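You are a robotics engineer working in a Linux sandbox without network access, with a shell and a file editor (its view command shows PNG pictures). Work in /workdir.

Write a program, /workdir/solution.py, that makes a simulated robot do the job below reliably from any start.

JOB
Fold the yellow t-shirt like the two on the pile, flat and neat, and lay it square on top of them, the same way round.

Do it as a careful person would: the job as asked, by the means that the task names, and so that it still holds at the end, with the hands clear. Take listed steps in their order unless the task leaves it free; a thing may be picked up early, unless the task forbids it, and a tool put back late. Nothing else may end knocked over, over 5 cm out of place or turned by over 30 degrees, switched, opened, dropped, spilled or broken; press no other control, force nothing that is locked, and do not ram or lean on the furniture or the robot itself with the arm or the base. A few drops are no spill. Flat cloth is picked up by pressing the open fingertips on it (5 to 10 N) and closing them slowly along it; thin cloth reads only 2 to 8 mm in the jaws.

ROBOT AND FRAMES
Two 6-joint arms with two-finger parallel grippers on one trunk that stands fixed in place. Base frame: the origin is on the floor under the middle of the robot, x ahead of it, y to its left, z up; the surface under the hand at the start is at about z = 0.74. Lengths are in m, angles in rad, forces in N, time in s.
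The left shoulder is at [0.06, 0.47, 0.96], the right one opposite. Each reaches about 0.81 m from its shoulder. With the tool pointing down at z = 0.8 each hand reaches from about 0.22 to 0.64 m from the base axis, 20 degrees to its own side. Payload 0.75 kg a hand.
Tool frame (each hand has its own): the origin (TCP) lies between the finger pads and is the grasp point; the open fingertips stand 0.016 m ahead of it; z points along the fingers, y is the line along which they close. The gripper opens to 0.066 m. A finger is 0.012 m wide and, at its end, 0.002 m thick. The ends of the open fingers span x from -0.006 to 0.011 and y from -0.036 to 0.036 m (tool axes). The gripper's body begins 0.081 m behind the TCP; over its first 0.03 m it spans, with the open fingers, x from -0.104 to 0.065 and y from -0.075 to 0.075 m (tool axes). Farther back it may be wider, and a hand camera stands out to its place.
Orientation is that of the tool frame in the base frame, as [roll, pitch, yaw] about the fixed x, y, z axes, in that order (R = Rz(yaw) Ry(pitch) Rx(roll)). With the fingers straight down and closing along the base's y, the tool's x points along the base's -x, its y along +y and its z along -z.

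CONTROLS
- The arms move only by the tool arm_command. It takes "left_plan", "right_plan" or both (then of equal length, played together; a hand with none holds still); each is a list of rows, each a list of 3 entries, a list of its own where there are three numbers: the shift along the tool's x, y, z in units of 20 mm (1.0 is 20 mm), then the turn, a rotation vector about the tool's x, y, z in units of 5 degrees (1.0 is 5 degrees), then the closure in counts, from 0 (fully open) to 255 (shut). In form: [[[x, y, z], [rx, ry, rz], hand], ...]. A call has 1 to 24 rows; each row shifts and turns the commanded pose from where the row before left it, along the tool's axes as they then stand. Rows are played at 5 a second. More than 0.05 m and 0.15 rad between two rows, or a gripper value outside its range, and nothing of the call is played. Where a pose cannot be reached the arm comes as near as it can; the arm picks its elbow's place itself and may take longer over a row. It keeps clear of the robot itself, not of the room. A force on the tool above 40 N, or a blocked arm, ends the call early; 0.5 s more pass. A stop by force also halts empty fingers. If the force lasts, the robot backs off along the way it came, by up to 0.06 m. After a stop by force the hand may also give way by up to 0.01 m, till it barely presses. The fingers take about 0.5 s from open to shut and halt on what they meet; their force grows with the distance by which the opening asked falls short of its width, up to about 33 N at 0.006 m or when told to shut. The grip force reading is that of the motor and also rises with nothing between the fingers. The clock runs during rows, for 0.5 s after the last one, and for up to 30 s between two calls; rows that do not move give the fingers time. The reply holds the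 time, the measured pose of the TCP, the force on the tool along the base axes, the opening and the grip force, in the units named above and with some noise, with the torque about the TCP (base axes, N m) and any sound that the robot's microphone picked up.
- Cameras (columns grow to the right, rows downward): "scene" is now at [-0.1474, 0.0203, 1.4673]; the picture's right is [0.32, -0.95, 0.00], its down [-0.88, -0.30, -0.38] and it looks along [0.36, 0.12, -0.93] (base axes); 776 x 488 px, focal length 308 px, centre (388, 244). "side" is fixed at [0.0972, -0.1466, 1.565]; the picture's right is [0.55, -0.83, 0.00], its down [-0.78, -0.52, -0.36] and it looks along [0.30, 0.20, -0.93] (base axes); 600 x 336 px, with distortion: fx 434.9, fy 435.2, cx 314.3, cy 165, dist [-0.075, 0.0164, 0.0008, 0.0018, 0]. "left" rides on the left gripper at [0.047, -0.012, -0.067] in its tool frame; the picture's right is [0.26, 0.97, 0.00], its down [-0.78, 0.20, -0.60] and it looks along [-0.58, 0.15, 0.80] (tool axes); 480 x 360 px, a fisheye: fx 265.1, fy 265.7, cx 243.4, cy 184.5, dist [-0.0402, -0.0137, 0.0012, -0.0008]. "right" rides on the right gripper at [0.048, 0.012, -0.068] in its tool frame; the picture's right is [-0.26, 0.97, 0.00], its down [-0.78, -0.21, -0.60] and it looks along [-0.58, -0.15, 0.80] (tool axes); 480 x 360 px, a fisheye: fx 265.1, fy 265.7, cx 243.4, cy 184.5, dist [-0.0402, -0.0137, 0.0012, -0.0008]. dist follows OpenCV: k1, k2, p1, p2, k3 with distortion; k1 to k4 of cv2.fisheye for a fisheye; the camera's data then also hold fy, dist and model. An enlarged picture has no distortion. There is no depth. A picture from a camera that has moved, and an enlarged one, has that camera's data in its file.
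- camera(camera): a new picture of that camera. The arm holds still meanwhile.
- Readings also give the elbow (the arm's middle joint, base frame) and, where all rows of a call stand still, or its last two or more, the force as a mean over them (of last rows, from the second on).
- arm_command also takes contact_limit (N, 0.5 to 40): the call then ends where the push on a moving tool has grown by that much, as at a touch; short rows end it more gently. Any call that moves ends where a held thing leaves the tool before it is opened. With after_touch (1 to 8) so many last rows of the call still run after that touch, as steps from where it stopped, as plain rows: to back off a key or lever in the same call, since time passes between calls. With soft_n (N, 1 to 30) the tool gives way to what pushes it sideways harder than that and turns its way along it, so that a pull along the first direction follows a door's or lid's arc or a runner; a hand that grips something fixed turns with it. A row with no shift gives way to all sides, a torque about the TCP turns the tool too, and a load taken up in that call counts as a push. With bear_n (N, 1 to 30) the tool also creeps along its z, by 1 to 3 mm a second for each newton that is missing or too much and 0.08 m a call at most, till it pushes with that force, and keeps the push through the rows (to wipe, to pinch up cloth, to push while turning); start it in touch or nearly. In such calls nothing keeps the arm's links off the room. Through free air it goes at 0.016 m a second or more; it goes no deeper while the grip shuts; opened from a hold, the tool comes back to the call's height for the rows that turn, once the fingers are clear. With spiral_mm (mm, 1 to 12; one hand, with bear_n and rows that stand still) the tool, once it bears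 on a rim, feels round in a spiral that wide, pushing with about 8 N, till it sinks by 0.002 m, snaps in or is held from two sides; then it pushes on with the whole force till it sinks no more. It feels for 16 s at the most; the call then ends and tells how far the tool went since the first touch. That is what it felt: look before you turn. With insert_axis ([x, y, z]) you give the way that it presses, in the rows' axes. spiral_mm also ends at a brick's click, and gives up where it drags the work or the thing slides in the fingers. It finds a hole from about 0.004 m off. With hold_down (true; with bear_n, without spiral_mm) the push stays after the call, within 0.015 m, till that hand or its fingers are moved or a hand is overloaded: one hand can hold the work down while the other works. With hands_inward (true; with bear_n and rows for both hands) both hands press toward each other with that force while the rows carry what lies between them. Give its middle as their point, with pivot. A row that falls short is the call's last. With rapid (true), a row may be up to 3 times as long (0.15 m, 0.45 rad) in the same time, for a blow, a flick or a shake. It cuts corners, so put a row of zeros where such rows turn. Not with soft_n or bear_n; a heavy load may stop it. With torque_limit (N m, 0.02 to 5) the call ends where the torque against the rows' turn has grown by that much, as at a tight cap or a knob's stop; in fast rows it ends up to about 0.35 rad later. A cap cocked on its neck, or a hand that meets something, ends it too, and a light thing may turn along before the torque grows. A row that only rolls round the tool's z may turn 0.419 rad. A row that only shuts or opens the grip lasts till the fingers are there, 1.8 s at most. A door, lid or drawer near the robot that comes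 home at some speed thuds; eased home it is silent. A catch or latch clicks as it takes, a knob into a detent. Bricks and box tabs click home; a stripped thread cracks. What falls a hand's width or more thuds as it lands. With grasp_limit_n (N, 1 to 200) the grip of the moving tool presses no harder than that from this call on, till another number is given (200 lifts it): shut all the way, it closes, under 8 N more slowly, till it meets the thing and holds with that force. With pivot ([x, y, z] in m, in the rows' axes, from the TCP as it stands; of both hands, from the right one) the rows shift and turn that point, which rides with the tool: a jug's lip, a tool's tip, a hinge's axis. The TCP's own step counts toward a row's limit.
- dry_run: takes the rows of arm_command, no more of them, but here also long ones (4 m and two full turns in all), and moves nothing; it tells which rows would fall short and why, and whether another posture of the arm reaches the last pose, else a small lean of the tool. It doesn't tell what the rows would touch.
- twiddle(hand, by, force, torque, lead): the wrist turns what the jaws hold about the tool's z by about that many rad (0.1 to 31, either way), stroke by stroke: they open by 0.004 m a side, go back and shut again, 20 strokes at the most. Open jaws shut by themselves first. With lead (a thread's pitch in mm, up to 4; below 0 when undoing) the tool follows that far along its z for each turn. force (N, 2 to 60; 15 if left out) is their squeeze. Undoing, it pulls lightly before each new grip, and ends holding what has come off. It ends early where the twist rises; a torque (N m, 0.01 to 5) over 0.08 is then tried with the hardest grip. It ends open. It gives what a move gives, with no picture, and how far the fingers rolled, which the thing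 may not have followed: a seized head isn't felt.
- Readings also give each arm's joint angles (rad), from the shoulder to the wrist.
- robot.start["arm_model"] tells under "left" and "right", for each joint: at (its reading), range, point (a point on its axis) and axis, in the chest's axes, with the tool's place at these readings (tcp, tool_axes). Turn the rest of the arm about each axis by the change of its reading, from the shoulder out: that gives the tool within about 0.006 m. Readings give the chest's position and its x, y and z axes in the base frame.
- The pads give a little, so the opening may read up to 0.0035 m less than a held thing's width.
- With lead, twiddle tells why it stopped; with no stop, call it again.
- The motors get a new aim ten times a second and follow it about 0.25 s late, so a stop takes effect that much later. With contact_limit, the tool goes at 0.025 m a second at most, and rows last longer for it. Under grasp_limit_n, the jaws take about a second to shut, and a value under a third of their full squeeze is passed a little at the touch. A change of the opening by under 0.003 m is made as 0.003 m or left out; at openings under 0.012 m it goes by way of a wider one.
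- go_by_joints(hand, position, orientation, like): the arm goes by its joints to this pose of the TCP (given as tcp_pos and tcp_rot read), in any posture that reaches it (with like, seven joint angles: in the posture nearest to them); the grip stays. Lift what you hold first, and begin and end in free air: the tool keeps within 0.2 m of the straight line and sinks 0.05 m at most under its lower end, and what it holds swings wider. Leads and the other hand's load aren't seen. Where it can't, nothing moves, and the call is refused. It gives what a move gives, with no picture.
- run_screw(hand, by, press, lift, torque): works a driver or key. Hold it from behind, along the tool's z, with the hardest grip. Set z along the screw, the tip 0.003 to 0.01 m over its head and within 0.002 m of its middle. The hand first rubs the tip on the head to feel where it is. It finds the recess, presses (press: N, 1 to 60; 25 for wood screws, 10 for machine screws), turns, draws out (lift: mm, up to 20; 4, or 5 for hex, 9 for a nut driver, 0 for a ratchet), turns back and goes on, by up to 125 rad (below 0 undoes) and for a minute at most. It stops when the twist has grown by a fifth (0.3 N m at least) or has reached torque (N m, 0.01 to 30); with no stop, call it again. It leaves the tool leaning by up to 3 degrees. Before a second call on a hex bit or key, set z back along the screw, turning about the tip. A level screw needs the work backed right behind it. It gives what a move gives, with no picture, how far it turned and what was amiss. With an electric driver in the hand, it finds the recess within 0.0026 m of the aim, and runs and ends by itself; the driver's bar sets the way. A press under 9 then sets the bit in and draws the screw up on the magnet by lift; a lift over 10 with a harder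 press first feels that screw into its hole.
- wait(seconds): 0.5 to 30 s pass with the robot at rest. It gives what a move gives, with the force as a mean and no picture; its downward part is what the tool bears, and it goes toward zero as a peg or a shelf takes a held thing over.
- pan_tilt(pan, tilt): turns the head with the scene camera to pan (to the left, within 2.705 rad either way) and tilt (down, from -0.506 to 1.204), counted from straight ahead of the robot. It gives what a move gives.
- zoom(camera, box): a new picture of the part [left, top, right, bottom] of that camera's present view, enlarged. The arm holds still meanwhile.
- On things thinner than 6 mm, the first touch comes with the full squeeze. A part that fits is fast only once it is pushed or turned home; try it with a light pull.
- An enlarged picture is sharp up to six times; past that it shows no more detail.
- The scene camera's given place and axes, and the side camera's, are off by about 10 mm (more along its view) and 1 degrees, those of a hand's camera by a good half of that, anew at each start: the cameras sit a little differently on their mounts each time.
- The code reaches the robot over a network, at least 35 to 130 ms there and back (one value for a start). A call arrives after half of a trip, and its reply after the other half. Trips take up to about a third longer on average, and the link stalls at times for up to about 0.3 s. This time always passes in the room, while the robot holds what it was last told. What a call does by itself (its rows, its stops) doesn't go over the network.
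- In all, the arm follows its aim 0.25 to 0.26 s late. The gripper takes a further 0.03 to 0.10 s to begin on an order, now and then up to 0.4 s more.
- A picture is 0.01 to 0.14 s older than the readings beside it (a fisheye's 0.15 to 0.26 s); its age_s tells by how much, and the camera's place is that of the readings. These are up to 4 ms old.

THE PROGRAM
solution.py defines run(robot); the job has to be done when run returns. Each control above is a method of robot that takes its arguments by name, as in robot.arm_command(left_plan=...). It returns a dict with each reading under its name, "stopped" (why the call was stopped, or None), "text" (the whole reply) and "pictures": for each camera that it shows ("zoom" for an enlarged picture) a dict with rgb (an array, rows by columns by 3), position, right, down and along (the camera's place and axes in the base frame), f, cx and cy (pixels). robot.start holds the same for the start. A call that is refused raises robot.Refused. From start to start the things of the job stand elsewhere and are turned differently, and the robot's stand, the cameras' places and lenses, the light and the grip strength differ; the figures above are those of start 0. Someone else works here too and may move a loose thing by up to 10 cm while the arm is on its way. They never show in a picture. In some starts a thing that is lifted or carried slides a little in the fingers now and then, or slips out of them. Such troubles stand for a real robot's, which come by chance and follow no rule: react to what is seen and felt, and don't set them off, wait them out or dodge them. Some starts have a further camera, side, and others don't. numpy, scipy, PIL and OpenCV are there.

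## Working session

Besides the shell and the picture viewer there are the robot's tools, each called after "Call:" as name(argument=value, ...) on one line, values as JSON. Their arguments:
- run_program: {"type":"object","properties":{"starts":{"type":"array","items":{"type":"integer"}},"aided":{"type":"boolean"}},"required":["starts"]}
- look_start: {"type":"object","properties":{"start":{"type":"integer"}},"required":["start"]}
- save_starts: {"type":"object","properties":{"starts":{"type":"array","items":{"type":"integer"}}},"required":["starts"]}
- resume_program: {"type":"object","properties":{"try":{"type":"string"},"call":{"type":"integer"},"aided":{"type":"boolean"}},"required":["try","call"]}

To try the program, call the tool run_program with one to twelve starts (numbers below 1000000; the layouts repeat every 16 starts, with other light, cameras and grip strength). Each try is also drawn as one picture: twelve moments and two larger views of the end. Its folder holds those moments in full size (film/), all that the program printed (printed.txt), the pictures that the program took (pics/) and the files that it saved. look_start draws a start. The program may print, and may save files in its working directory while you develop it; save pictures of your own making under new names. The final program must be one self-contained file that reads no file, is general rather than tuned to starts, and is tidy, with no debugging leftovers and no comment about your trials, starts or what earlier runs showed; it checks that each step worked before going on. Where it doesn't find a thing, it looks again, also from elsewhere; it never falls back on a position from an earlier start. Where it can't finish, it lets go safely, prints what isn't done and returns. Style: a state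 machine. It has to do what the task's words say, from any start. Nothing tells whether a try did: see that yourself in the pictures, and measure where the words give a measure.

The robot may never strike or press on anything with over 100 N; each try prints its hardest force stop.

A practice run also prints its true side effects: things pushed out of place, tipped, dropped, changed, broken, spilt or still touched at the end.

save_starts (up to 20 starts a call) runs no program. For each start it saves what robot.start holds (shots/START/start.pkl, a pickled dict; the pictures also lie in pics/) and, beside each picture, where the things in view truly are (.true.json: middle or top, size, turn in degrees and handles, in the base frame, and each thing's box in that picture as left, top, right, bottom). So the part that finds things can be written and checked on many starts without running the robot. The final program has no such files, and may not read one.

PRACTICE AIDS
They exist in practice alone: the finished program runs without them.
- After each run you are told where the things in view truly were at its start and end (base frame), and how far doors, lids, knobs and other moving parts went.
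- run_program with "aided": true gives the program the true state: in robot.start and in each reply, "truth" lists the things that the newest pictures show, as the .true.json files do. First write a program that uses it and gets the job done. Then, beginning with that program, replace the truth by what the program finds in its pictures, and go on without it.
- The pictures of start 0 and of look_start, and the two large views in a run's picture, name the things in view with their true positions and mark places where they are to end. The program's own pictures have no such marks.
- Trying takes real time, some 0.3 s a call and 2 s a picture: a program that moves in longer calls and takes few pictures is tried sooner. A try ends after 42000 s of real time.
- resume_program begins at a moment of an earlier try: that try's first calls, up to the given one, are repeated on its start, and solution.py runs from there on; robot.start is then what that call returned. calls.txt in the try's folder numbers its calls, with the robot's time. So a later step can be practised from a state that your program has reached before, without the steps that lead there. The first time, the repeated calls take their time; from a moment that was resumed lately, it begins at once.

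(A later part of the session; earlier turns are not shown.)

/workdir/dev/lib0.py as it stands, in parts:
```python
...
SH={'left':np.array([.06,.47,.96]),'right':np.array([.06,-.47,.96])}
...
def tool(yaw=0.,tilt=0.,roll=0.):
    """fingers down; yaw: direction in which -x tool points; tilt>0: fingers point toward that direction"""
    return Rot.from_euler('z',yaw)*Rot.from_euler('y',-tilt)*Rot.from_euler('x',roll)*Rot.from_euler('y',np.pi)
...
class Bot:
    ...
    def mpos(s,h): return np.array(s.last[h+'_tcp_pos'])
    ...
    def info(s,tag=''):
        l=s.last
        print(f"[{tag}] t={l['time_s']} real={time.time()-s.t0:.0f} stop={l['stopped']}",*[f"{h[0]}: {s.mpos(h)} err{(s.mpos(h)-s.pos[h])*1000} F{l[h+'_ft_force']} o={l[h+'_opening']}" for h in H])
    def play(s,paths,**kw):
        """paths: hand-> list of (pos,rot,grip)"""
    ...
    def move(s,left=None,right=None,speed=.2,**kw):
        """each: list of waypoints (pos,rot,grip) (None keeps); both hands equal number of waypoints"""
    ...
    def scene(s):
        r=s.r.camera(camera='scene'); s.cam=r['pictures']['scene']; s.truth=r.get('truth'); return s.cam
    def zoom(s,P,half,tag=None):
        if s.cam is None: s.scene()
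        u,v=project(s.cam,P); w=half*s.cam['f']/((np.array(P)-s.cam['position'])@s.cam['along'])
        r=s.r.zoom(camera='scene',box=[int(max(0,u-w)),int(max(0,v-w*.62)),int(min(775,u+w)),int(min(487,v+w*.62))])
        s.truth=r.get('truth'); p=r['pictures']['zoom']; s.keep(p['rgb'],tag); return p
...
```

```bash
cd /workdir; head -12 runs/003_start4/printed.txt | cut -c1-250; cat runs/003_start4/calls.txt
```

```text
[drift] t=2.1 real=5 stop=None l: [0.378 0.178 1.008] err[ 0.3 -1.2 -0.1] F[5.0, -4.3, 2.9] o=0.0659 r: [ 0.357 -0.216  1.054] err[ 0.2 -0.3  0. ] F[-0.6, -0.3, 0.1] o=0.0659
[drift] t=2.9 real=6 stop=None l: [0.378 0.179 1.007] err[ 1.1 -1.1 -0.9] F[5.7, -5.8, 3.0] o=0.0659 r: [ 0.357 -0.216  1.054] err[ 0.2 -0.3  0. ] F[-0.6, -1.2, -0.8] o=0.0659
[drift] t=3.7 real=7 stop=None l: [0.378 0.18  1.006] err[ 1.  -0.9 -2. ] F[6.5, -7.6, 3.3] o=0.0659 r: [ 0.357 -0.216  1.054] err[ 0.2 -0.3  0.1] F[-0.8, -1.0, -0.6] o=0.0659
[above] t=5.9 real=11 stop=None l: [ 0.303 -0.029  0.851] err[ 3.2 -1.7  1.1] F[-7.2, 14.6, -0.2] o=0.05 r: [ 0.356 -0.421  0.999] err[ 5.9 -0.9 -1.2] F[9.0, 1.2, 2.9] o=0.0659
   truth above {'own_corners': [[0.3, -0.007, 0.742], [0.36, -0.076, 0.755], [0.432, -0.097, 0.752], [0.372, 0.105, 0.741]], 'neck': [0.491, -0.052, 0.755], 'lies_open': 0.24, 'top_z': 0.8}
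[down] t=7.7 real=22 stop=None l: [ 0.304 -0.029  0.771] err[ 3.8 -2.   6.5] F[0.4, -2.1, 4.7] o=0.05 r: [ 0.355 -0.421  0.999] err[ 5.5 -1.  -1.5] F[8.1, 1.3, 2.1] o=0.0659
   truth down {'own_corners': [[0.3, -0.007, 0.742], [0.355, -0.076, 0.751], [0.431, -0.097, 0.751], [0.372, 0.105, 0.741]], 'neck': [0.491, -0.052, 0.755], 'lies_open': 0.24, 'top_z': 0.799}
[bear] t=10.1 real=64 stop=None l: [ 0.304 -0.03   0.761] err[ 4.3 -3.3 -3.7] F[-1.0, 1.1, 9.8] o=0.05 r: [ 0.355 -0.421  0.999] err[ 5.4 -0.9 -1.3] F[8.1, 1.2, 0.9] o=0.0659
time_s: 10.1
left_tcp_pos: [0.3043, -0.0303, 0.7613]
left_tcp_rot: [3.135, 0.014, 2.047]
left_ft_force: [-1.0, 1.1, 9.8]
1 1.2 s pan_tilt
2 1.3 s camera
3 2.1 s arm_command
4 2.9 s arm_command
5 3.7 s arm_command
6 5.9 s arm_command
7 6.0 s zoom
8 6.1 s camera
9 7.7 s arm_command
10 7.8 s zoom
11 10.1 s arm_command
12 10.1 s zoom
13 10.2 s camera
14 14.4 s arm_command
15 14.5 s camera
16 16.1 s arm_command
17 16.2 s zoom
18 18.7 s arm_command
19 18.7 s zoom
20 20.4 s wait
21 20.4 s zoom
```

View /workdir/runs/003_start4/mont0.jpg

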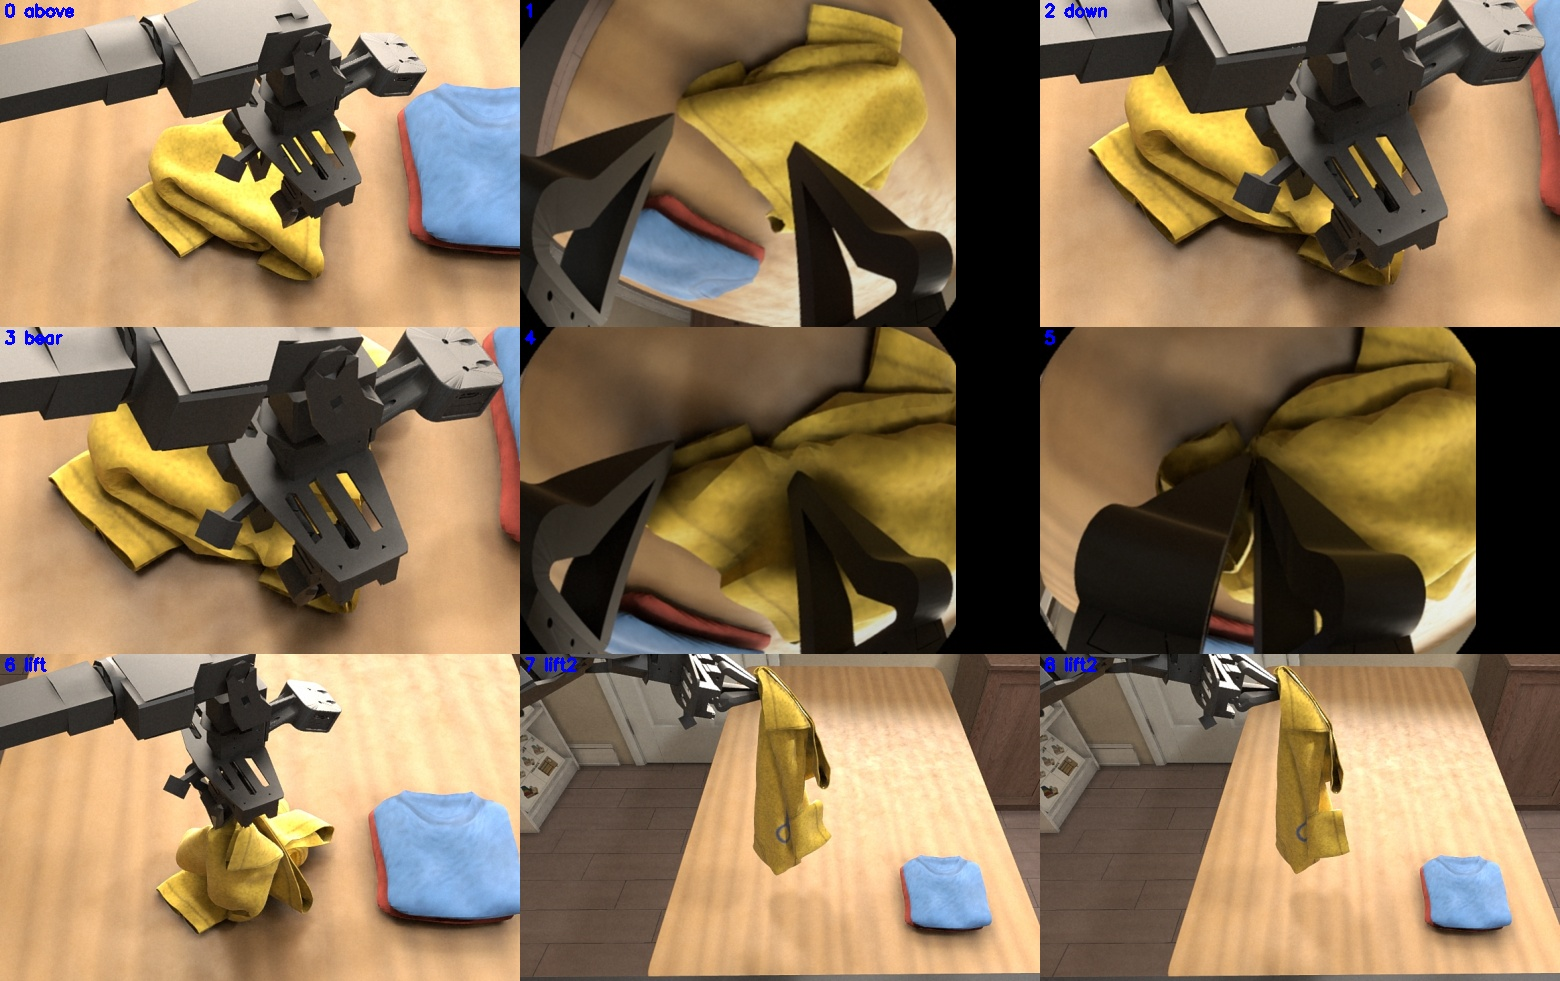

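```bash
cd /workdir; cat >> dev/lib0.py <<'E'
ZT=.74
def start_no():
    import os,re
    return int(re.search(r'start(\d+)',os.getcwd()).group(1))
def tip(P,R):
    """TCP for fingertip at P"""
    return np.array(P,float)-R.apply([0,0,.016])
def pinch(b,G,opening=.045,press=.012,above=.07,n=5):
    """G: hand->(xy,R)"""
    g0=int(255*(1-opening/.066))
    b.move(**{h:[(tip([*p[:2],ZT+.12],R),R,g0),(tip([*p[:2],ZT+.03],R),)] for h,(p,R) in G.items()},speed=.22)
    off={h:np.r_[(b.mpos(h)-b.pos[h])[:2],0] for h in G}
    b.info('over')
    b.move(**{h:(tip([*p[:2],ZT-press],R)-off[h],) for h,(p,R) in G.items()},speed=.08)
    b.info('pressed')
    b.play({h:[(b.pos[h]+[0,0,.0003*(-1)**i],b.rot[h],g0+(255-g0)*min(1,(i+1)/n)) for i in range(n+1)] for h in G})
    b.info('closed')
def release(b,hands,up=.1,g=60):
    b.play({h:[(b.pos[h]+[0,0,.0003*(-1)**i],b.rot[h],g) for i in range(3)]+[(b.pos[h]+[0,0,up*(i+1)/4],b.rot[h],g) for i in range(4)] for h in hands})
PARK={'left':([.3,.45,1.0],tool(-.6,0.)),'right':([.3,-.45,1.0],tool(.6,0.))}
def park(b,hands=H):
    b.move(**{h:PARK[h] for h in hands},speed=.24)
def corners(b):
    b.truth=b.last.get('truth') or b.truth
    return np.array(b.truth[0]['own_corners'])
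E
cat > solution.py <<'E'
import sys; sys.path.insert(0,'/workdir/dev')
from lib0 import *
RL,RR=tool(-np.pi/2,.35),tool(np.pi/2,.35)
def hang_lay(b,seps,z=1.15,x0=.52,x1=.22,yc=.05):
    HL,HR=tool(-np.pi/2,.8),tool(np.pi/2,.8)
    for i,s in enumerate(seps):
        b.move(left=([.42,yc+s/2,z],HL),right=([.42,yc-s/2,z],HR),speed=.2); b.info('hang')
        b.zoom([.42,yc,z-.17],.42,f'hang{s}')
    HL,HR=tool(-np.pi/2+.3,.6),tool(np.pi/2-.3,.6)
    b.move(left=[([x0+.08,yc+s/2,z-.06],HL),([x1,yc+s/2,.77],RL)],right=[([x0+.08,yc-s/2,z-.06],HR),([x1,yc-s/2,.77],RR)],speed=.2); b.info('laid')
    release(b,H); park(b); b.zoom([.42,yc,.74],.38,'laid')
def run(robot):
    b=Bot(robot); k=start_no()
    robot.pan_tilt(pan=0.0,tilt=0.85); b.scene()
    c=np.array(robot.start['truth'][0]['own_corners'])
    if k==4:
        pinch(b,{'left':(c[3]+[-.012,-.012,0],tool(-1.0,.3)),'right':(c[2]+[.005,.015,0],tool(1.3,.45))})
        b.move(left=(b.pos['left']+[0,0,.12],),right=(b.pos['right']+[0,0,.12],)); b.zoom([.42,0,.82],.35,'lift')
        hang_lay(b,[.33,.39])
    if k==20:
        pinch(b,{'left':(c[0]+[.005,-.01,0],tool(-1.0,.3))})
        b.move(left=[(b.pos['left']+[0,0,.1],),([.5,.05,1.25],tool(-.8,1.0))],right=PARK['right']); b.zoom([.5,.05,1.02],.42,'lift')
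        b.move(left=([.25,.28,.77],tool(-.8,.3))); release(b,['left']); park(b); b.zoom([.42,.1,.74],.38,'laid')
    if k==36:
        pinch(b,{'left':(c[3]+[-.012,-.012,0],tool(-1.0,.3))})
        b.move(left=[(b.pos['left']+[0,0,.1],),([.5,.05,1.27],tool(-.8,1.0))],right=PARK['right']); b.zoom([.5,.05,1.02],.42,'lift')
        b.move(left=([.25,.28,.77],tool(-.8,.3))); release(b,['left']); park(b); b.zoom([.42,.1,.74],.38,'laid')
    if k==52:
        pinch(b,{'left':([.44,-.05],tool(-1.0,.45))})
        b.move(left=[(b.pos['left']+[0,0,.1],),([.5,.05,1.2],tool(-.8,1.0))],right=PARK['right']); b.zoom([.5,.05,1.02],.42,'lift')
        b.move(left=([.25,.28,.77],tool(-.8,.3))); release(b,['left']); park(b); b.zoom([.42,.1,.74],.38,'laid')
    b.info('end')
E
```

```text
(no output)
```

Call:
run_program(starts=[4,20,36,52], aided=true)

```text
start 4: the program ran to its end; ended at 22 s after 15 calls; force stops 0; side effects: none; picture: runs/004_start4/film.png
truly, at the start (base frame, m): yellow t-shirt middle [0.391, -0.001, 0.763], its own corners (two of the hem, then the upper outer ends) [[0.3, -0.007, 0.742], [0.36, -0.076, 0.755], [0.432, -0.097, 0.752], [0.372, 0.105, 0.741]], the middle of its top edge [0.491, -0.052, 0.755], 24% lying open; folded blue t-shirt middle [0.399, -0.245, 0.77], turned -92.0 degrees; folded red t-shirt middle [0.404, -0.24, 0.75], turned -95.0 degrees
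truly, at the end (base frame, m): yellow t-shirt middle [0.605, 0.068, 0.757], its own corners (two of the hem, then the upper outer ends) [[0.605, 0.181, 0.742], [0.598, -0.065, 0.742], [0.588, -0.139, 0.745], [0.61, 0.272, 0.745]], the middle of its top edge [0.691, 0.063, 0.742], 37% lying open; folded blue t-shirt middle [0.399, -0.245, 0.77], turned -92.0 degrees; folded red t-shirt middle [0.404, -0.24, 0.75], turned -95.0 degrees
[over] t=4.5 real=13 stop=None l: [0.361 0.095 0.791] err[ 3.255 -2.279  5.515] F[0.8, -2.0, 3.7] o=0.0451 r: [ 0.439 -0.086  0.792] err[3.862 2.406 7.393] F[1.1, 0.8, 3.2] o=0.0451
[pressed] t=5.7 real=32 stop=None l: [0.362 0.093 0.759] err[ 7.709 -5.757 15.915] F[-1.4, 3.8, 16.2] o=0.0451 r: [ 0.438 -0.087  0.754] err[ 6.623  3.612 11.793] F[-0.9, -0.9, 9.7] o=0.0451
[closed] t=12.9 real=158 stop=None l: [0.358 0.088 0.759] err[  4.309 -11.357  16.415] F[-1.2, 0.7, 15.5] o=0.0078 r: [ 0.435 -0.083  0.755] err[ 4.123  7.712 12.493] F[-5.8, -3.8, 11.1] o=0.0046
   truth lift {'own_corners': [[0.291, -0.003, 0.742], [0.355, -0.063, 0.742], [0.429, -0.108, 0.842], [0.356, 0.105, 0.834]], 'neck': [0.486, -0.014, 0.742], 'lies_open': 0.24, 'top_z': 0.86}
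[hang] t=16.4 real=221 stop=None l: [0.42  0.221 1.147] err[ 0.   5.9 -3. ] F[-8.7, 1.8, -5.2] o=0.0038 r: [ 0.424 -0.116  1.136] err[  4.2  -1.1 -13.9] F[0.2, 0.8, -4.6] o=0.0043
   truth hang0.33 {'own_corners': [[0.431, 0.198, 0.864], [0.412, -0.087, 0.864], [0.426, -0.128, 1.131], [0.421, 0.211, 1.132]], 'neck': [0.48, 0.018, 1.04], 'lies_open': 0.24, 'top_z': 1.155}
[hang] t=17.3 real=237 stop=None l: [0.425 0.248 1.145] err[ 4.6  3.1 -4.6] F[10.8, -2.9, 3.7] o=0.0038 r: [ 0.426 -0.145  1.14 ] err[  6.1  -0.1 -10.1] F[12.6, 6.7, 4.0] o=0.0043
   truth hang0.39 {'own_corners': [[0.417, 0.194, 0.868], [0.403, -0.092, 0.871], [0.428, -0.157, 1.134], [0.425, 0.238, 1.129]], 'neck': [0.465, 0.025, 1.057], 'lies_open': 0.21, 'top_z': 1.159}
[laid] t=19.2 real=263 stop=None l: [0.599 0.247 1.089] err[378.8   1.6 319.3] F[-15.5, 3.1, -7.5] o=0.0038 r: [ 0.566 -0.143  1.104] err[346.3   1.7 334. ] F[-9.9, -3.3, -3.1] o=0.0043
   truth laid {'own_corners': [[0.605, 0.181, 0.742], [0.598, -0.065, 0.742], [0.588, -0.139, 0.745], [0.61, 0.272, 0.745]], 'neck': [0.691, 0.063, 0.742], 'lies_open': 0.37, 'top_z': 0.787}
[end] t=22.2 real=292 stop=None l: [0.597 0.253 1.113] err[ 297.  -196.8  113.1] F[-6.9, 1.2, -1.7] o=0.051 r: [ 0.566 -0.188  1.103] err[266.1 261.8 103.2] F[22.6, 7.6, 8.6] o=0.0497

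start 20: the program ran to its end; ended at 26 s after 11 calls; force stops 0; side effects: none; picture: runs/004_start20/film.png
truly, at the start (base frame, m): yellow t-shirt middle [0.391, -0.001, 0.763], its own corners (two of the hem, then the upper outer ends) [[0.3, -0.007, 0.742], [0.36, -0.076, 0.755], [0.432, -0.097, 0.752], [0.372, 0.105, 0.741]], the middle of its top edge [0.491, -0.052, 0.755], 24% lying open; folded blue t-shirt middle [0.399, -0.245, 0.77], turned -92.0 degrees; folded red t-shirt middle [0.404, -0.24, 0.75], turned -95.0 degrees
truly, at the end (base frame, m): yellow t-shirt middle [0.39, 0.156, 0.762], its own corners (two of the hem, then the upper outer ends) [[0.287, 0.266, 0.742], [0.314, 0.105, 0.742], [0.491, 0.078, 0.741], [0.373, 0.144, 0.741]], the middle of its top edge [0.476, 0.124, 0.741], 30% lying open; folded blue t-shirt middle [0.399, -0.245, 0.77], turned -92.0 degrees; folded red t-shirt middle [0.404, -0.24, 0.75], turned -95.0 degrees
[over] t=4.2 real=11 stop=None l: [ 0.305 -0.015  0.791] err[ 2.155 -2.379  6.215] F[0.8, -1.4, 4.3] o=0.045 r: [ 0.325 -0.139  1.05 ] err[ 0.2 -0.1 -0.1] F[-0.8, -0.4, 0.4] o=0.066
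[pressed] t=5.4 real=32 stop=None l: [ 0.307 -0.019  0.764] err[ 6.709 -8.457 20.915] F[-1.1, 4.1, 19.7] o=0.0452 r: [ 0.325 -0.139  1.05 ] err[ 0.2 -0.1 -0.1] F[-2.0, -1.2, 0.3] o=0.066
[closed] t=12.4 real=183 stop=None l: [ 0.315 -0.018  0.764] err[14.209 -7.257 21.215] F[0.1, 6.0, 17.2] o=0.0016 r: [ 0.325 -0.139  1.05 ] err[ 0.3 -0.1 -0.2] F[-2.2, -1.0, -0.2] o=0.066
   truth lift {'own_corners': [[0.492, 0.049, 1.146], [0.485, -0.044, 1.071], [0.605, 0.026, 0.889], [0.454, 0.023, 0.935]], 'neck': [0.521, 0.047, 0.853], 'lies_open': 0.15, 'top_z': 1.244}
   truth laid {'own_corners': [[0.287, 0.266, 0.742], [0.314, 0.105, 0.742], [0.491, 0.078, 0.741], [0.373, 0.144, 0.741]], 'neck': [0.476, 0.124, 0.741], 'lies_open': 0.3, 'top_z': 0.812}
[end] t=25.4 real=337 stop=None l: [0.297 0.447 0.997] err[-3.2 -3.2 -3.4] F[-5.9, 0.7, -3.9] o=0.0502 r: [ 0.299 -0.449  0.998] err[-1.1  0.8 -2. ] F[5.5, 0.7, 1.1] o=0.066

start 36: the program ran to its end; ended at 26 s after 11 calls; force stops 0; side effects: none; picture: runs/004_start36/film.png
truly, at the start (base frame, m): yellow t-shirt middle [0.391, -0.001, 0.763], its own corners (two of the hem, then the upper outer ends) [[0.3, -0.007, 0.742], [0.36, -0.076, 0.755], [0.432, -0.097, 0.752], [0.372, 0.105, 0.741]], the middle of its top edge [0.491, -0.052, 0.755], 24% lying open; folded blue t-shirt middle [0.399, -0.245, 0.77], turned -92.0 degrees; folded red t-shirt middle [0.404, -0.24, 0.75], turned -95.0 degrees
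truly, at the end (base frame, m): yellow t-shirt middle [0.369, 0.146, 0.76], its own corners (two of the hem, then the upper outer ends) [[0.402, 0.176, 0.742], [0.429, 0.103, 0.742], [0.494, 0.091, 0.75], [0.262, 0.286, 0.741]], the middle of its top edge [0.415, 0.144, 0.779], 33% lying open; folded blue t-shirt middle [0.399, -0.245, 0.77], turned -92.0 degrees; folded red t-shirt middle [0.404, -0.24, 0.75], turned -95.0 degrees
[over] t=4.2 real=8 stop=None l: [0.359 0.094 0.791] err[ 1.555 -3.179  6.015] F[0.7, -1.1, 3.3] o=0.045 r: [ 0.327 -0.133  1.007] err[ 0.1 -0.2  0. ] F[0.9, -0.8, -0.6] o=0.066
[pressed] t=5.3 real=18 stop=None l: [0.36  0.092 0.76 ] err[ 4.409 -8.057 16.415] F[-5.1, 5.9, 19.9] o=0.045 r: [ 0.327 -0.133  1.007] err[ 0.1 -0.2  0.1] F[0.4, 0.5, -0.1] o=0.066
[closed] t=12.5 real=127 stop=None l: [0.355 0.086 0.76 ] err[ -0.491 -13.657  16.715] F[-4.7, 2.9, 16.4] o=0.0074 r: [ 0.327 -0.133  1.007] err[ 0.  -0.2  0.1] F[0.4, -0.1, -0.3] o=0.066
   truth lift {'own_corners': [[0.546, 0.061, 0.986], [0.468, 0.042, 0.836], [0.529, 0.054, 0.849], [0.511, 0.045, 1.249]], 'neck': [0.594, 0.019, 1.057], 'lies_open': 0.14, 'top_z': 1.267}
   truth laid {'own_corners': [[0.402, 0.176, 0.742], [0.429, 0.103, 0.742], [0.494, 0.091, 0.75], [0.262, 0.286, 0.741]], 'neck': [0.415, 0.144, 0.779], 'lies_open': 0.33, 'top_z': 0.8}
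[end] t=26.0 real=303 stop=None l: [0.296 0.448 0.995] err[-3.9 -2.4 -4.7] F[-5.0, 0.9, -3.6] o=0.0501 r: [ 0.299 -0.449  0.998] err[-0.6  0.9 -2.2] F[4.8, 0.4, 0.5] o=0.066

start 52: the program ran to its end; ended at 20 s after 11 calls; force stops 0; side effects: none; picture: runs/004_start52/film.png
truly, at the start (base frame, m): yellow t-shirt middle [0.391, -0.001, 0.763], its own corners (two of the hem, then the upper outer ends) [[0.3, -0.007, 0.742], [0.36, -0.076, 0.755], [0.432, -0.097, 0.752], [0.372, 0.105, 0.741]], the middle of its top edge [0.491, -0.052, 0.755], 24% lying open; folded blue t-shirt middle [0.399, -0.245, 0.77], turned -92.0 degrees; folded red t-shirt middle [0.404, -0.24, 0.75], turned -95.0 degrees
truly, at the end (base frame, m): yellow t-shirt middle [0.29, 0.253, 0.758], its own corners (two of the hem, then the upper outer ends) [[0.421, 0.135, 0.746], [0.284, 0.149, 0.746], [0.24, 0.208, 0.775], [0.364, 0.253, 0.763]], the middle of its top edge [0.302, 0.276, 0.782], 26% lying open; folded blue t-shirt middle [0.399, -0.245, 0.77], turned -92.0 degrees; folded red t-shirt middle [0.404, -0.24, 0.75], turned -95.0 degrees
[over] t=4.2 real=13 stop=None l: [ 0.439 -0.045  0.79 ] err[ 3.16  -1.256  6.093] F[0.7, 0.8, 4.2] o=0.0449 r: [ 0.329 -0.127  0.99 ] err[ 0.2  0.1 -0.2] F[2.4, 4.4, 1.4] o=0.0659
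[pressed] t=5.4 real=38 stop=None l: [ 0.442 -0.049  0.765] err[ 8.72  -6.412 22.993] F[-2.3, 3.0, 15.8] o=0.0449 r: [ 0.329 -0.127  0.989] err[ 0.2  0.1 -0.3] F[3.1, 3.6, 0.8] o=0.0659
[closed] t=7.2 real=84 stop=None l: [ 0.443 -0.05   0.765] err[ 9.72  -6.912 22.893] F[-5.3, 7.6, 13.4] o=0.0076 r: [ 0.329 -0.127  0.989] err[ 0.1  0.  -0.3] F[3.0, 1.9, 1.6] o=0.0659
   truth lift {'own_corners': [[0.49, 0.07, 0.82], [0.461, 0.003, 0.947], [0.512, -0.006, 1.179], [0.552, 0.091, 1.001]], 'neck': [0.55, 0.04, 1.173], 'lies_open': 0.11, 'top_z': 1.195}
   truth laid {'own_corners': [[0.421, 0.135, 0.746], [0.284, 0.149, 0.746], [0.24, 0.208, 0.775], [0.364, 0.253, 0.763]], 'neck': [0.302, 0.276, 0.782], 'lies_open': 0.26, 'top_z': 0.794}
[end] t=19.6 real=339 stop=None l: [0.297 0.447 0.998] err[-2.7 -3.1 -1.8] F[-6.6, 0.3, -3.5] o=0.0504 r: [ 0.3   -0.449  0.997] err[-0.3  0.9 -2.9] F[5.7, 0.5, 0.1] o=0.0659
```

```bash
cd /workdir; ls -lt --time-style=full-iso runs/*/solution.py runs/*/calls.txt
```

```text
-rw-r--r-- 1 agent agent 2020 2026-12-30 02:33:56.400116349 +0000 runs/004_start36/solution.py
-rw-r--r-- 1 agent agent 2020 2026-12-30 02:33:53.261331763 +0000 runs/004_start4/solution.py
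-rw-r--r-- 1 agent agent 2020 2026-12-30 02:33:53.211878407 +0000 runs/004_start52/solution.py
-rw-r--r-- 1 agent agent 2020 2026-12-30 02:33:52.921733857 +0000 runs/004_start20/solution.py
-rw-r--r-- 1 agent agent 1080 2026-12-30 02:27:58.811176506 +0000 runs/003_start4/solution.py
-rw-r--r-- 1 agent agent 1570 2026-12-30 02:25:27.424573652 +0000 runs/002_start4/solution.py
-rw-r--r-- 1 agent agent  120 1970-01-01 00:00:00.000000000 +0000 runs/002_start4/calls.txt
-rw-r--r-- 1 agent agent  371 1970-01-01 00:00:00.000000000 +0000 runs/003_start4/calls.txt
-rw-r--r-- 1 agent agent  207 1970-01-01 00:00:00.000000000 +0000 runs/004_start20/calls.txt
-rw-r--r-- 1 agent agent  207 1970-01-01 00:00:00.000000000 +0000 runs/004_start36/calls.txt
-rw-r--r-- 1 agent agent  281 1970-01-01 00:00:00.000000000 +0000 runs/004_start4/calls.txt
-rw-r--r-- 1 agent agent  206 1970-01-01 00:00:00.000000000 +0000 runs/004_start52/calls.txt
```

```bash
cd /workdir; cat > dev/stack.py <<'E'
import sys,cv2,numpy as np,glob
ims=[cv2.imread(f) for a in sys.argv[1:] for f in sorted(glob.glob(a))]
w=max(i.shape[1] for i in ims)
cv2.imwrite('/workdir/tmp/a.jpg',np.vstack([np.pad(i,((0,0),(0,w-i.shape[1]),(0,0))) for i in ims]))
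E
python3 dev/stack.py runs/004_start{4,20,36,52}/mont0.jpg
```

```text
(no output)
```

View /workdir/tmp/a.jpg

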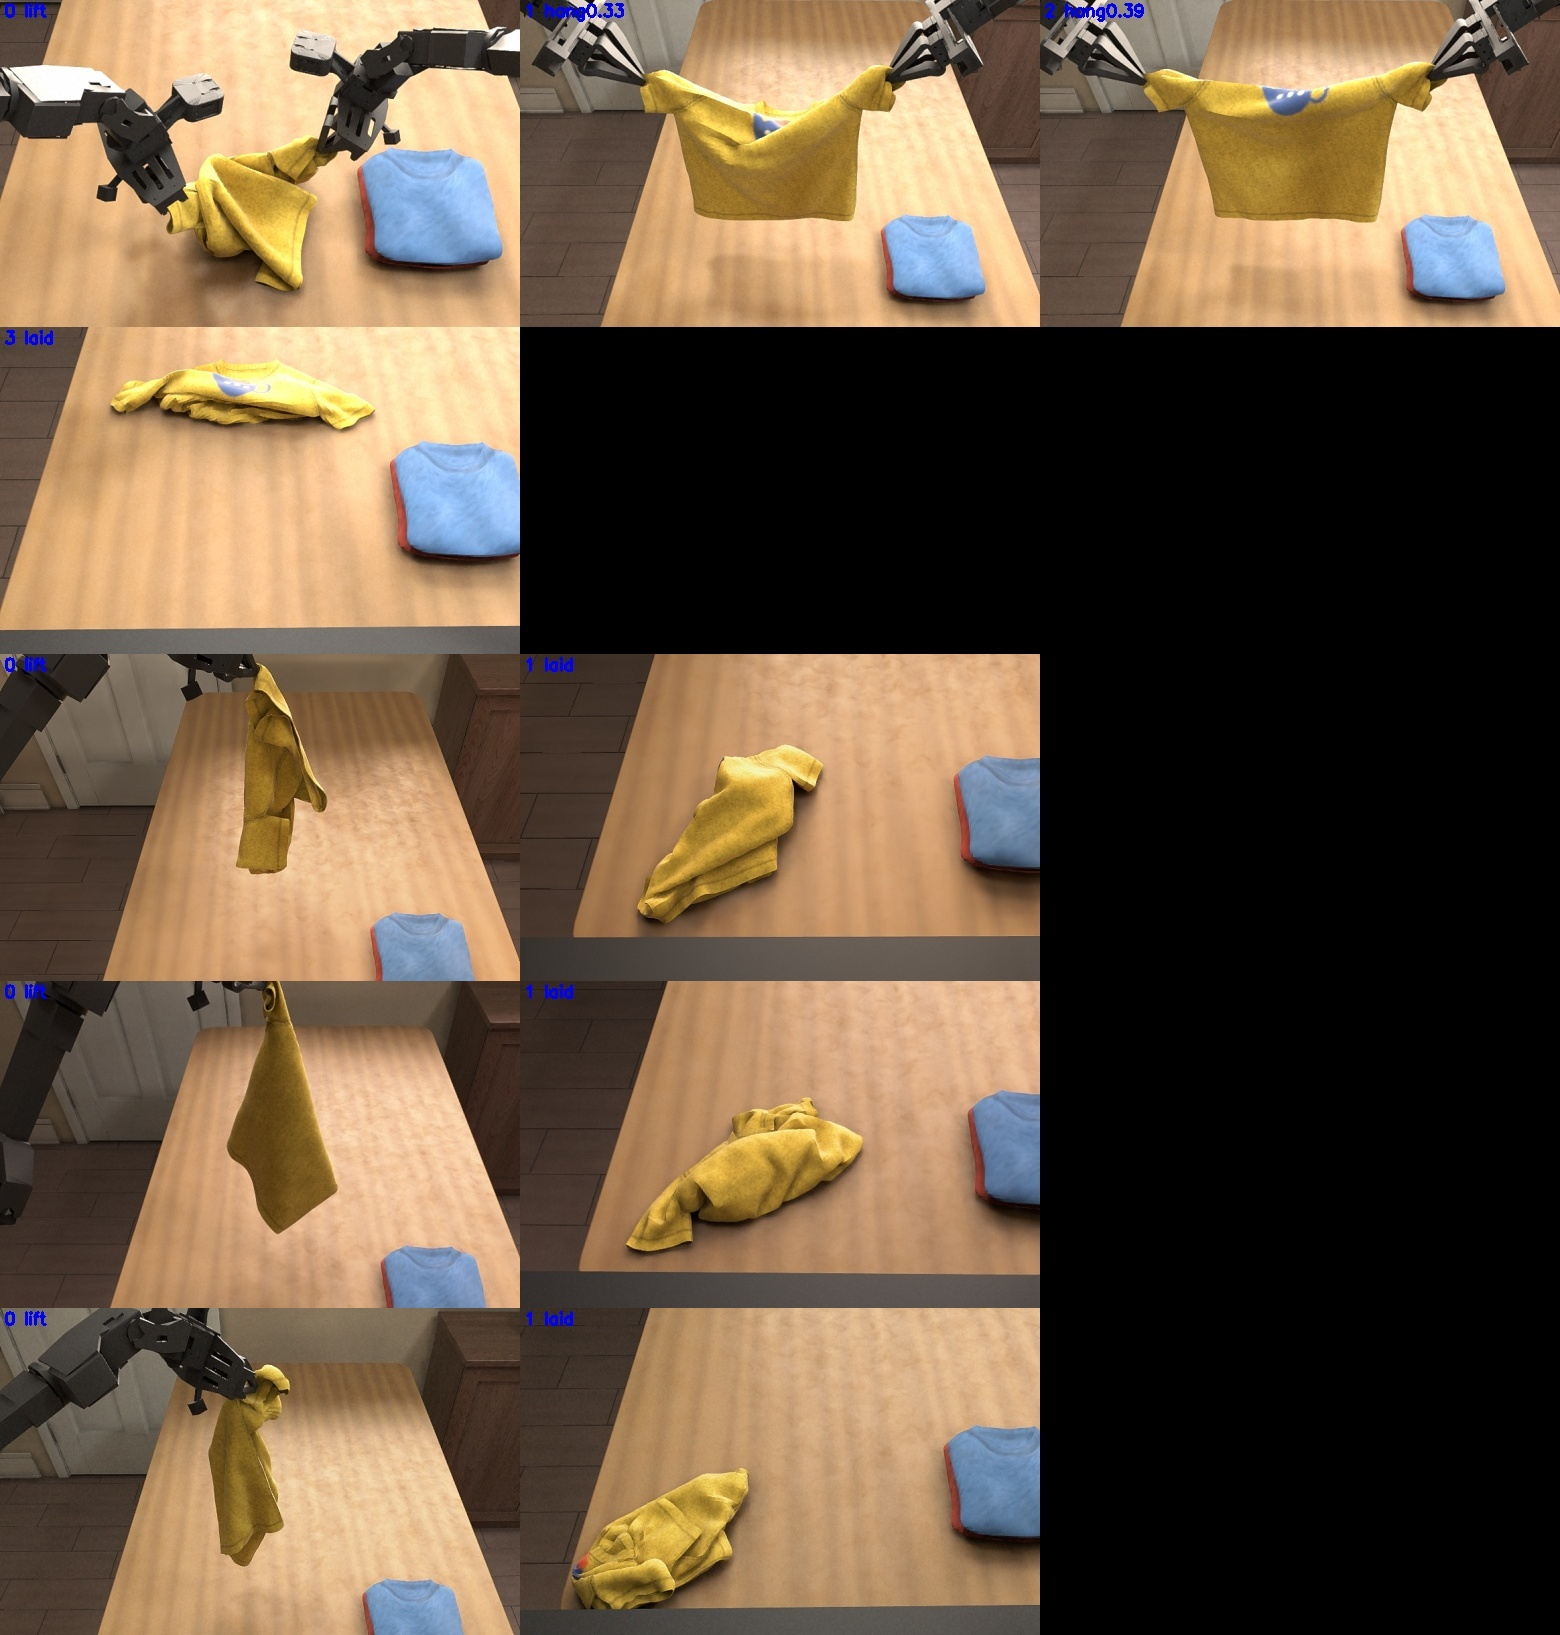

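```bash
cd /workdir; cat >> dev/lib0.py <<'E'
def joints(h,P,R):
    """-> (margin, q) elbow-up IK"""
    w=np.array(P,float)-R.apply([0,0,.1997])-SH[h]
    az=np.arctan2(w[1],w[0]); r=np.hypot(w[0],w[1]); d=np.linalg.norm(w)
    L1,L2=.3058,.3
    dd=min(d,.6055)
    el=np.arctan2(w[2],r)+np.arccos(np.clip((L1**2+dd**2-L2**2)/(2*L1*dd),-1,1))
    bend=np.pi-np.arccos(np.clip((L1**2+L2**2-dd**2)/(2*L1*L2),-1,1))
    F=Rot.from_euler('z',az)*Rot.from_euler('y',-(el-bend))
    z=(F.inv()*R).apply([0,0,1])
    pitch=np.arccos(np.clip(z[0],-1,1)); roll=np.arctan2(z[1],-z[2])
    return min(.6-d,(el-np.radians(10))*.15),dict(az=az,el=el,bend=bend,pitch=pitch,roll=roll)
import pickle,builtins
_log=open('log.txt','a')
def print(*a):
    builtins.print(*a,file=_log,flush=True)
E
cat > solution.py <<'E'
import sys; sys.path.insert(0,'/workdir/dev')
from lib0 import *
def run(robot):
    b=Bot(robot); k=start_no(); D={'truth':robot.start['truth']}
    robot.pan_tilt(pan=0.0,tilt=0.9)
    b.move(left=([.2,.6,1.1],tool(.5,0),255),right=([.2,-.6,1.1],tool(-.5,0),255),speed=.24); b.info('park')
    D['scene']=b.scene()
    D['wide']=b.zoom([.45,0,.74],.6)
    t=D['truth']
    D['heap']=b.zoom(t[0]['centre'],.22)
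    D['pile']=b.zoom(t[1]['centre'],.2)
    c=np.array(t[0]['centre']); D['cal']=[]
    for pl,pr,yl,yr,tl in [([.33,.2,.86],[.33,-.15,.86],-1.0,1.0,.5),([.55,.2,.86],[.55,-.1,.86],-.6,.7,.5),([.42,.1,.85],[.42,-.05,.85],-1.5,1.5,.7),([.45,.3,.85],[.45,-.3,.85],-.3,.3,0.)]:
        b.move(left=(pl,tool(yl,tl)),right=(pr,tool(yr,tl)),speed=.24); b.info('cal')
        z=b.zoom((np.array(pl)+pr)/2,abs(pl[1]-pr[1])/2+.08)
        D['cal'].append((z,{k:v for k,v in b.last.items() if k not in('pictures','text')}))
    pickle.dump(D,open('data.pkl','wb'))
E
```

```text
(no output)
```

Call:
run_program(starts=[0,1,2,3,5,7,8,10,11,13,14,15], aided=true)

```text
start 0: the program ran to its end; ended at 14 s after 14 calls; force stops 0; side effects: none; picture: runs/005_start0/film.png
truly, at the start (base frame, m): yellow t-shirt middle [0.369, -0.062, 0.763], its own corners (two of the hem, then the upper outer ends) [[0.282, -0.093, 0.742], [0.359, -0.142, 0.755], [0.434, -0.143, 0.752], [0.322, 0.035, 0.741]], the middle of its top edge [0.479, -0.083, 0.755], 24% lying open; folded blue t-shirt middle [0.355, -0.246, 0.77], turned -97.0 degrees; folded red t-shirt middle [0.36, -0.241, 0.75], turned -100.0 degrees
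truly, at the end (base frame, m): yellow t-shirt middle [0.369, -0.062, 0.763], its own corners (two of the hem, then the upper outer ends) [[0.282, -0.093, 0.742], [0.359, -0.142, 0.755], [0.434, -0.143, 0.752], [0.322, 0.035, 0.741]], the middle of its top edge [0.479, -0.083, 0.755], 24% lying open; folded blue t-shirt middle [0.355, -0.246, 0.77], turned -97.0 degrees; folded red t-shirt middle [0.36, -0.241, 0.75], turned -100.0 degrees

start 1: the program ran to its end; ended at 14 s after 14 calls; force stops 0; side effects: none; picture: runs/005_start1/film.png
truly, at the start (base frame, m): yellow t-shirt middle [0.421, -0.038, 0.763], its own corners (two of the hem, then the upper outer ends) [[0.33, -0.032, 0.742], [0.38, -0.108, 0.755], [0.449, -0.139, 0.752], [0.416, 0.069, 0.741]], the middle of its top edge [0.514, -0.102, 0.755], 23% lying open; folded blue t-shirt middle [0.505, -0.319, 0.77], turned -74.0 degrees; folded red t-shirt middle [0.509, -0.309, 0.75], turned -77.0 degrees
truly, at the end (base frame, m): yellow t-shirt middle [0.421, -0.038, 0.763], its own corners (two of the hem, then the upper outer ends) [[0.33, -0.032, 0.742], [0.38, -0.108, 0.755], [0.449, -0.139, 0.752], [0.416, 0.069, 0.741]], the middle of its top edge [0.514, -0.102, 0.755], 23% lying open; folded blue t-shirt middle [0.505, -0.319, 0.77], turned -74.0 degrees; folded red t-shirt middle [0.509, -0.309, 0.75], turned -77.0 degrees

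start 2: the program ran to its end; ended at 14 s after 14 calls; force stops 0; side effects: none; picture: runs/005_start2/film.png
truly, at the start (base frame, m): yellow t-shirt middle [0.468, 0.116, 0.763], its own corners (two of the hem, then the upper outer ends) [[0.377, 0.11, 0.742], [0.437, 0.041, 0.755], [0.509, 0.02, 0.752], [0.449, 0.222, 0.741]], the middle of its top edge [0.568, 0.066, 0.755], 24% lying open; folded blue t-shirt middle [0.538, -0.18, 0.77], turned -74.0 degrees; folded red t-shirt middle [0.541, -0.17, 0.75], turned -77.0 degrees
truly, at the end (base frame, m): yellow t-shirt middle [0.468, 0.116, 0.763], its own corners (two of the hem, then the upper outer ends) [[0.377, 0.11, 0.742], [0.437, 0.041, 0.755], [0.509, 0.02, 0.752], [0.449, 0.222, 0.741]], the middle of its top edge [0.568, 0.066, 0.755], 24% lying open; folded blue t-shirt middle [0.538, -0.18, 0.77], turned -74.0 degrees; folded red t-shirt middle [0.541, -0.17, 0.75], turned -77.0 degrees

start 3: the program ran to its end; ended at 14 s after 14 calls; force stops 0; side effects: none; picture: runs/005_start3/film.png
truly, at the start (base frame, m): yellow t-shirt middle [0.335, 0.007, 0.763], its own corners (two of the hem, then the upper outer ends) [[0.244, 0.0, 0.742], [0.305, -0.068, 0.755], [0.377, -0.089, 0.752], [0.315, 0.112, 0.741]], the middle of its top edge [0.436, -0.042, 0.755], 24% lying open; folded blue t-shirt middle [0.345, -0.295, 0.77], turned -80.0 degrees; folded red t-shirt middle [0.35, -0.286, 0.75], turned -83.0 degrees
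truly, at the end (base frame, m): yellow t-shirt middle [0.335, 0.007, 0.763], its own corners (two of the hem, then the upper outer ends) [[0.244, 0.0, 0.742], [0.305, -0.068, 0.755], [0.377, -0.089, 0.752], [0.315, 0.112, 0.741]], the middle of its top edge [0.436, -0.042, 0.755], 24% lying open; folded blue t-shirt middle [0.345, -0.295, 0.77], turned -80.0 degrees; folded red t-shirt middle [0.35, -0.286, 0.75], turned -83.0 degrees

start 5: the program ran to its end; ended at 14 s after 14 calls; force stops 0; side effects: none; picture: runs/005_start5/film.png
truly, at the start (base frame, m): yellow t-shirt middle [0.442, 0.005, 0.763], its own corners (two of the hem, then the upper outer ends) [[0.364, -0.043, 0.742], [0.45, -0.075, 0.755], [0.523, -0.06, 0.751], [0.375, 0.089, 0.741]], the middle of its top edge [0.554, 0.009, 0.755], 24% lying open; folded blue t-shirt middle [0.397, -0.277, 0.77], turned -92.0 degrees; folded red t-shirt middle [0.403, -0.272, 0.75], turned -94.0 degrees
truly, at the end (base frame, m): yellow t-shirt middle [0.442, 0.005, 0.763], its own corners (two of the hem, then the upper outer ends) [[0.364, -0.043, 0.742], [0.45, -0.075, 0.755], [0.523, -0.06, 0.751], [0.375, 0.089, 0.741]], the middle of its top edge [0.554, 0.009, 0.755], 24% lying open; folded blue t-shirt middle [0.397, -0.277, 0.77], turned -92.0 degrees; folded red t-shirt middle [0.403, -0.272, 0.75], turned -94.0 degrees

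start 7: the program ran to its end; ended at 14 s after 14 calls; force stops 0; side effects: none; picture: runs/005_start7/film.png
truly, at the start (base frame, m): yellow t-shirt middle [0.396, -0.179, 0.763], its own corners (two of the hem, then the upper outer ends) [[0.31, -0.211, 0.742], [0.388, -0.259, 0.755], [0.463, -0.259, 0.752], [0.348, -0.083, 0.741]], the middle of its top edge [0.507, -0.198, 0.755], 24% lying open; folded blue t-shirt middle [0.415, -0.45, 0.77], turned -96.0 degrees; folded red t-shirt middle [0.42, -0.445, 0.75], turned -99.0 degrees
truly, at the end (base frame, m): yellow t-shirt middle [0.396, -0.179, 0.763], its own corners (two of the hem, then the upper outer ends) [[0.31, -0.211, 0.742], [0.388, -0.259, 0.755], [0.463, -0.259, 0.752], [0.348, -0.083, 0.741]], the middle of its top edge [0.507, -0.198, 0.755], 24% lying open; folded blue t-shirt middle [0.415, -0.45, 0.77], turned -96.0 degrees; folded red t-shirt middle [0.42, -0.445, 0.75], turned -99.0 degrees

start 8: the program ran to its end; ended at 14 s after 14 calls; force stops 0; side effects: none; picture: runs/005_start8/film.png
truly, at the start (base frame, m): yellow t-shirt middle [0.36, 0.118, 0.763], its own corners (two of the hem, then the upper outer ends) [[0.277, 0.079, 0.742], [0.359, 0.038, 0.755], [0.434, 0.045, 0.752], [0.302, 0.209, 0.741]], the middle of its top edge [0.472, 0.11, 0.755], 24% lying open; folded blue t-shirt middle [0.418, -0.145, 0.77], turned -108.0 degrees; folded red t-shirt middle [0.422, -0.142, 0.75], turned -111.0 degrees
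truly, at the end (base frame, m): yellow t-shirt middle [0.36, 0.118, 0.763], its own corners (two of the hem, then the upper outer ends) [[0.277, 0.079, 0.742], [0.359, 0.038, 0.755], [0.434, 0.045, 0.752], [0.302, 0.209, 0.741]], the middle of its top edge [0.472, 0.11, 0.755], 24% lying open; folded blue t-shirt middle [0.418, -0.145, 0.77], turned -108.0 degrees; folded red t-shirt middle [0.422, -0.142, 0.75], turned -111.0 degrees

start 10: the program ran to its end; ended at 14 s after 14 calls; force stops 0; side effects: none; picture: runs/005_start10/film.png
truly, at the start (base frame, m): yellow t-shirt middle [0.506, -0.108, 0.763], its own corners (two of the hem, then the upper outer ends) [[0.456, -0.032, 0.742], [0.426, -0.118, 0.755], [0.444, -0.191, 0.751], [0.589, -0.039, 0.741]], the middle of its top edge [0.513, -0.22, 0.755], 24% lying open; folded blue t-shirt middle [0.356, -0.332, 0.77], turned -130.0 degrees; folded red t-shirt middle [0.365, -0.331, 0.75], turned -133.0 degrees
truly, at the end (base frame, m): yellow t-shirt middle [0.506, -0.108, 0.763], its own corners (two of the hem, then the upper outer ends) [[0.456, -0.032, 0.742], [0.426, -0.118, 0.755], [0.444, -0.191, 0.751], [0.589, -0.039, 0.741]], the middle of its top edge [0.513, -0.22, 0.755], 24% lying open; folded blue t-shirt middle [0.356, -0.332, 0.77], turned -130.0 degrees; folded red t-shirt middle [0.365, -0.331, 0.75], turned -133.0 degrees

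start 11: the program ran to its end; ended at 13 s after 14 calls; force stops 0; side effects: none; picture: runs/005_start11/film.png
truly, at the start (base frame, m): yellow t-shirt middle [0.419, 0.001, 0.763], its own corners (two of the hem, then the upper outer ends) [[0.33, 0.018, 0.742], [0.371, -0.064, 0.755], [0.435, -0.102, 0.752], [0.428, 0.108, 0.741]], the middle of its top edge [0.504, -0.073, 0.755], 24% lying open; folded blue t-shirt middle [0.34, -0.284, 0.77], turned -104.0 degrees; folded red t-shirt middle [0.344, -0.281, 0.75], turned -106.0 degrees
truly, at the end (base frame, m): yellow t-shirt middle [0.419, 0.001, 0.763], its own corners (two of the hem, then the upper outer ends) [[0.33, 0.018, 0.742], [0.371, -0.064, 0.755], [0.435, -0.102, 0.752], [0.428, 0.108, 0.741]], the middle of its top edge [0.504, -0.073, 0.755], 24% lying open; folded blue t-shirt middle [0.34, -0.284, 0.77], turned -104.0 degrees; folded red t-shirt middle [0.344, -0.281, 0.75], turned -106.0 degrees

start 13: the program ran to its end; ended at 14 s after 14 calls; force stops 0; side effects: none; picture: runs/005_start13/film.png
truly, at the start (base frame, m): yellow t-shirt middle [0.327, 0.021, 0.763], its own corners (two of the hem, then the upper outer ends) [[0.236, 0.013, 0.742], [0.298, -0.055, 0.755], [0.37, -0.074, 0.752], [0.305, 0.126, 0.741]], the middle of its top edge [0.429, -0.027, 0.755], 24% lying open; folded blue t-shirt middle [0.348, -0.272, 0.77], turned -72.0 degrees; folded red t-shirt middle [0.351, -0.261, 0.75], turned -75.0 degrees
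truly, at the end (base frame, m): yellow t-shirt middle [0.327, 0.021, 0.763], its own corners (two of the hem, then the upper outer ends) [[0.236, 0.013, 0.742], [0.298, -0.055, 0.755], [0.37, -0.074, 0.752], [0.305, 0.126, 0.741]], the middle of its top edge [0.429, -0.027, 0.755], 24% lying open; folded blue t-shirt middle [0.348, -0.272, 0.77], turned -72.0 degrees; folded red t-shirt middle [0.351, -0.261, 0.75], turned -75.0 degrees

start 14: the program ran to its end; ended at 14 s after 14 calls; force stops 0; side effects: none; picture: runs/005_start14/film.png
truly, at the start (base frame, m): yellow t-shirt middle [0.432, -0.044, 0.763], its own corners (two of the hem, then the upper outer ends) [[0.341, -0.05, 0.742], [0.401, -0.119, 0.755], [0.471, -0.138, 0.753], [0.413, 0.062, 0.741]], the middle of its top edge [0.532, -0.095, 0.755], 23% lying open; folded blue t-shirt middle [0.449, -0.237, 0.77], turned -83.0 degrees; folded red t-shirt middle [0.454, -0.228, 0.75], turned -85.0 degrees
truly, at the end (base frame, m): yellow t-shirt middle [0.432, -0.044, 0.763], its own corners (two of the hem, then the upper outer ends) [[0.341, -0.05, 0.742], [0.401, -0.119, 0.755], [0.471, -0.138, 0.753], [0.413, 0.062, 0.741]], the middle of its top edge [0.532, -0.095, 0.755], 23% lying open; folded blue t-shirt middle [0.449, -0.237, 0.77], turned -83.0 degrees; folded red t-shirt middle [0.454, -0.228, 0.75], turned -85.0 degrees

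start 15: the program ran to its end; ended at 14 s after 14 calls; force stops 0; side effects: none; picture: runs/005_start15/film.png
truly, at the start (base frame, m): yellow t-shirt middle [0.399, 0.097, 0.763], its own corners (two of the hem, then the upper outer ends) [[0.309, 0.112, 0.742], [0.353, 0.031, 0.755], [0.419, -0.005, 0.752], [0.404, 0.205, 0.741]], the middle of its top edge [0.487, 0.027, 0.755], 24% lying open; folded blue t-shirt middle [0.439, -0.136, 0.77], turned -84.0 degrees; folded red t-shirt middle [0.444, -0.128, 0.75], turned -86.0 degrees
truly, at the end (base frame, m): yellow t-shirt middle [0.399, 0.097, 0.763], its own corners (two of the hem, then the upper outer ends) [[0.309, 0.112, 0.742], [0.353, 0.031, 0.755], [0.419, -0.005, 0.752], [0.404, 0.205, 0.741]], the middle of its top edge [0.487, 0.027, 0.755], 24% lying open; folded blue t-shirt middle [0.439, -0.136, 0.77], turned -84.0 degrees; folded red t-shirt middle [0.444, -0.128, 0.75], turned -86.0 degrees
```

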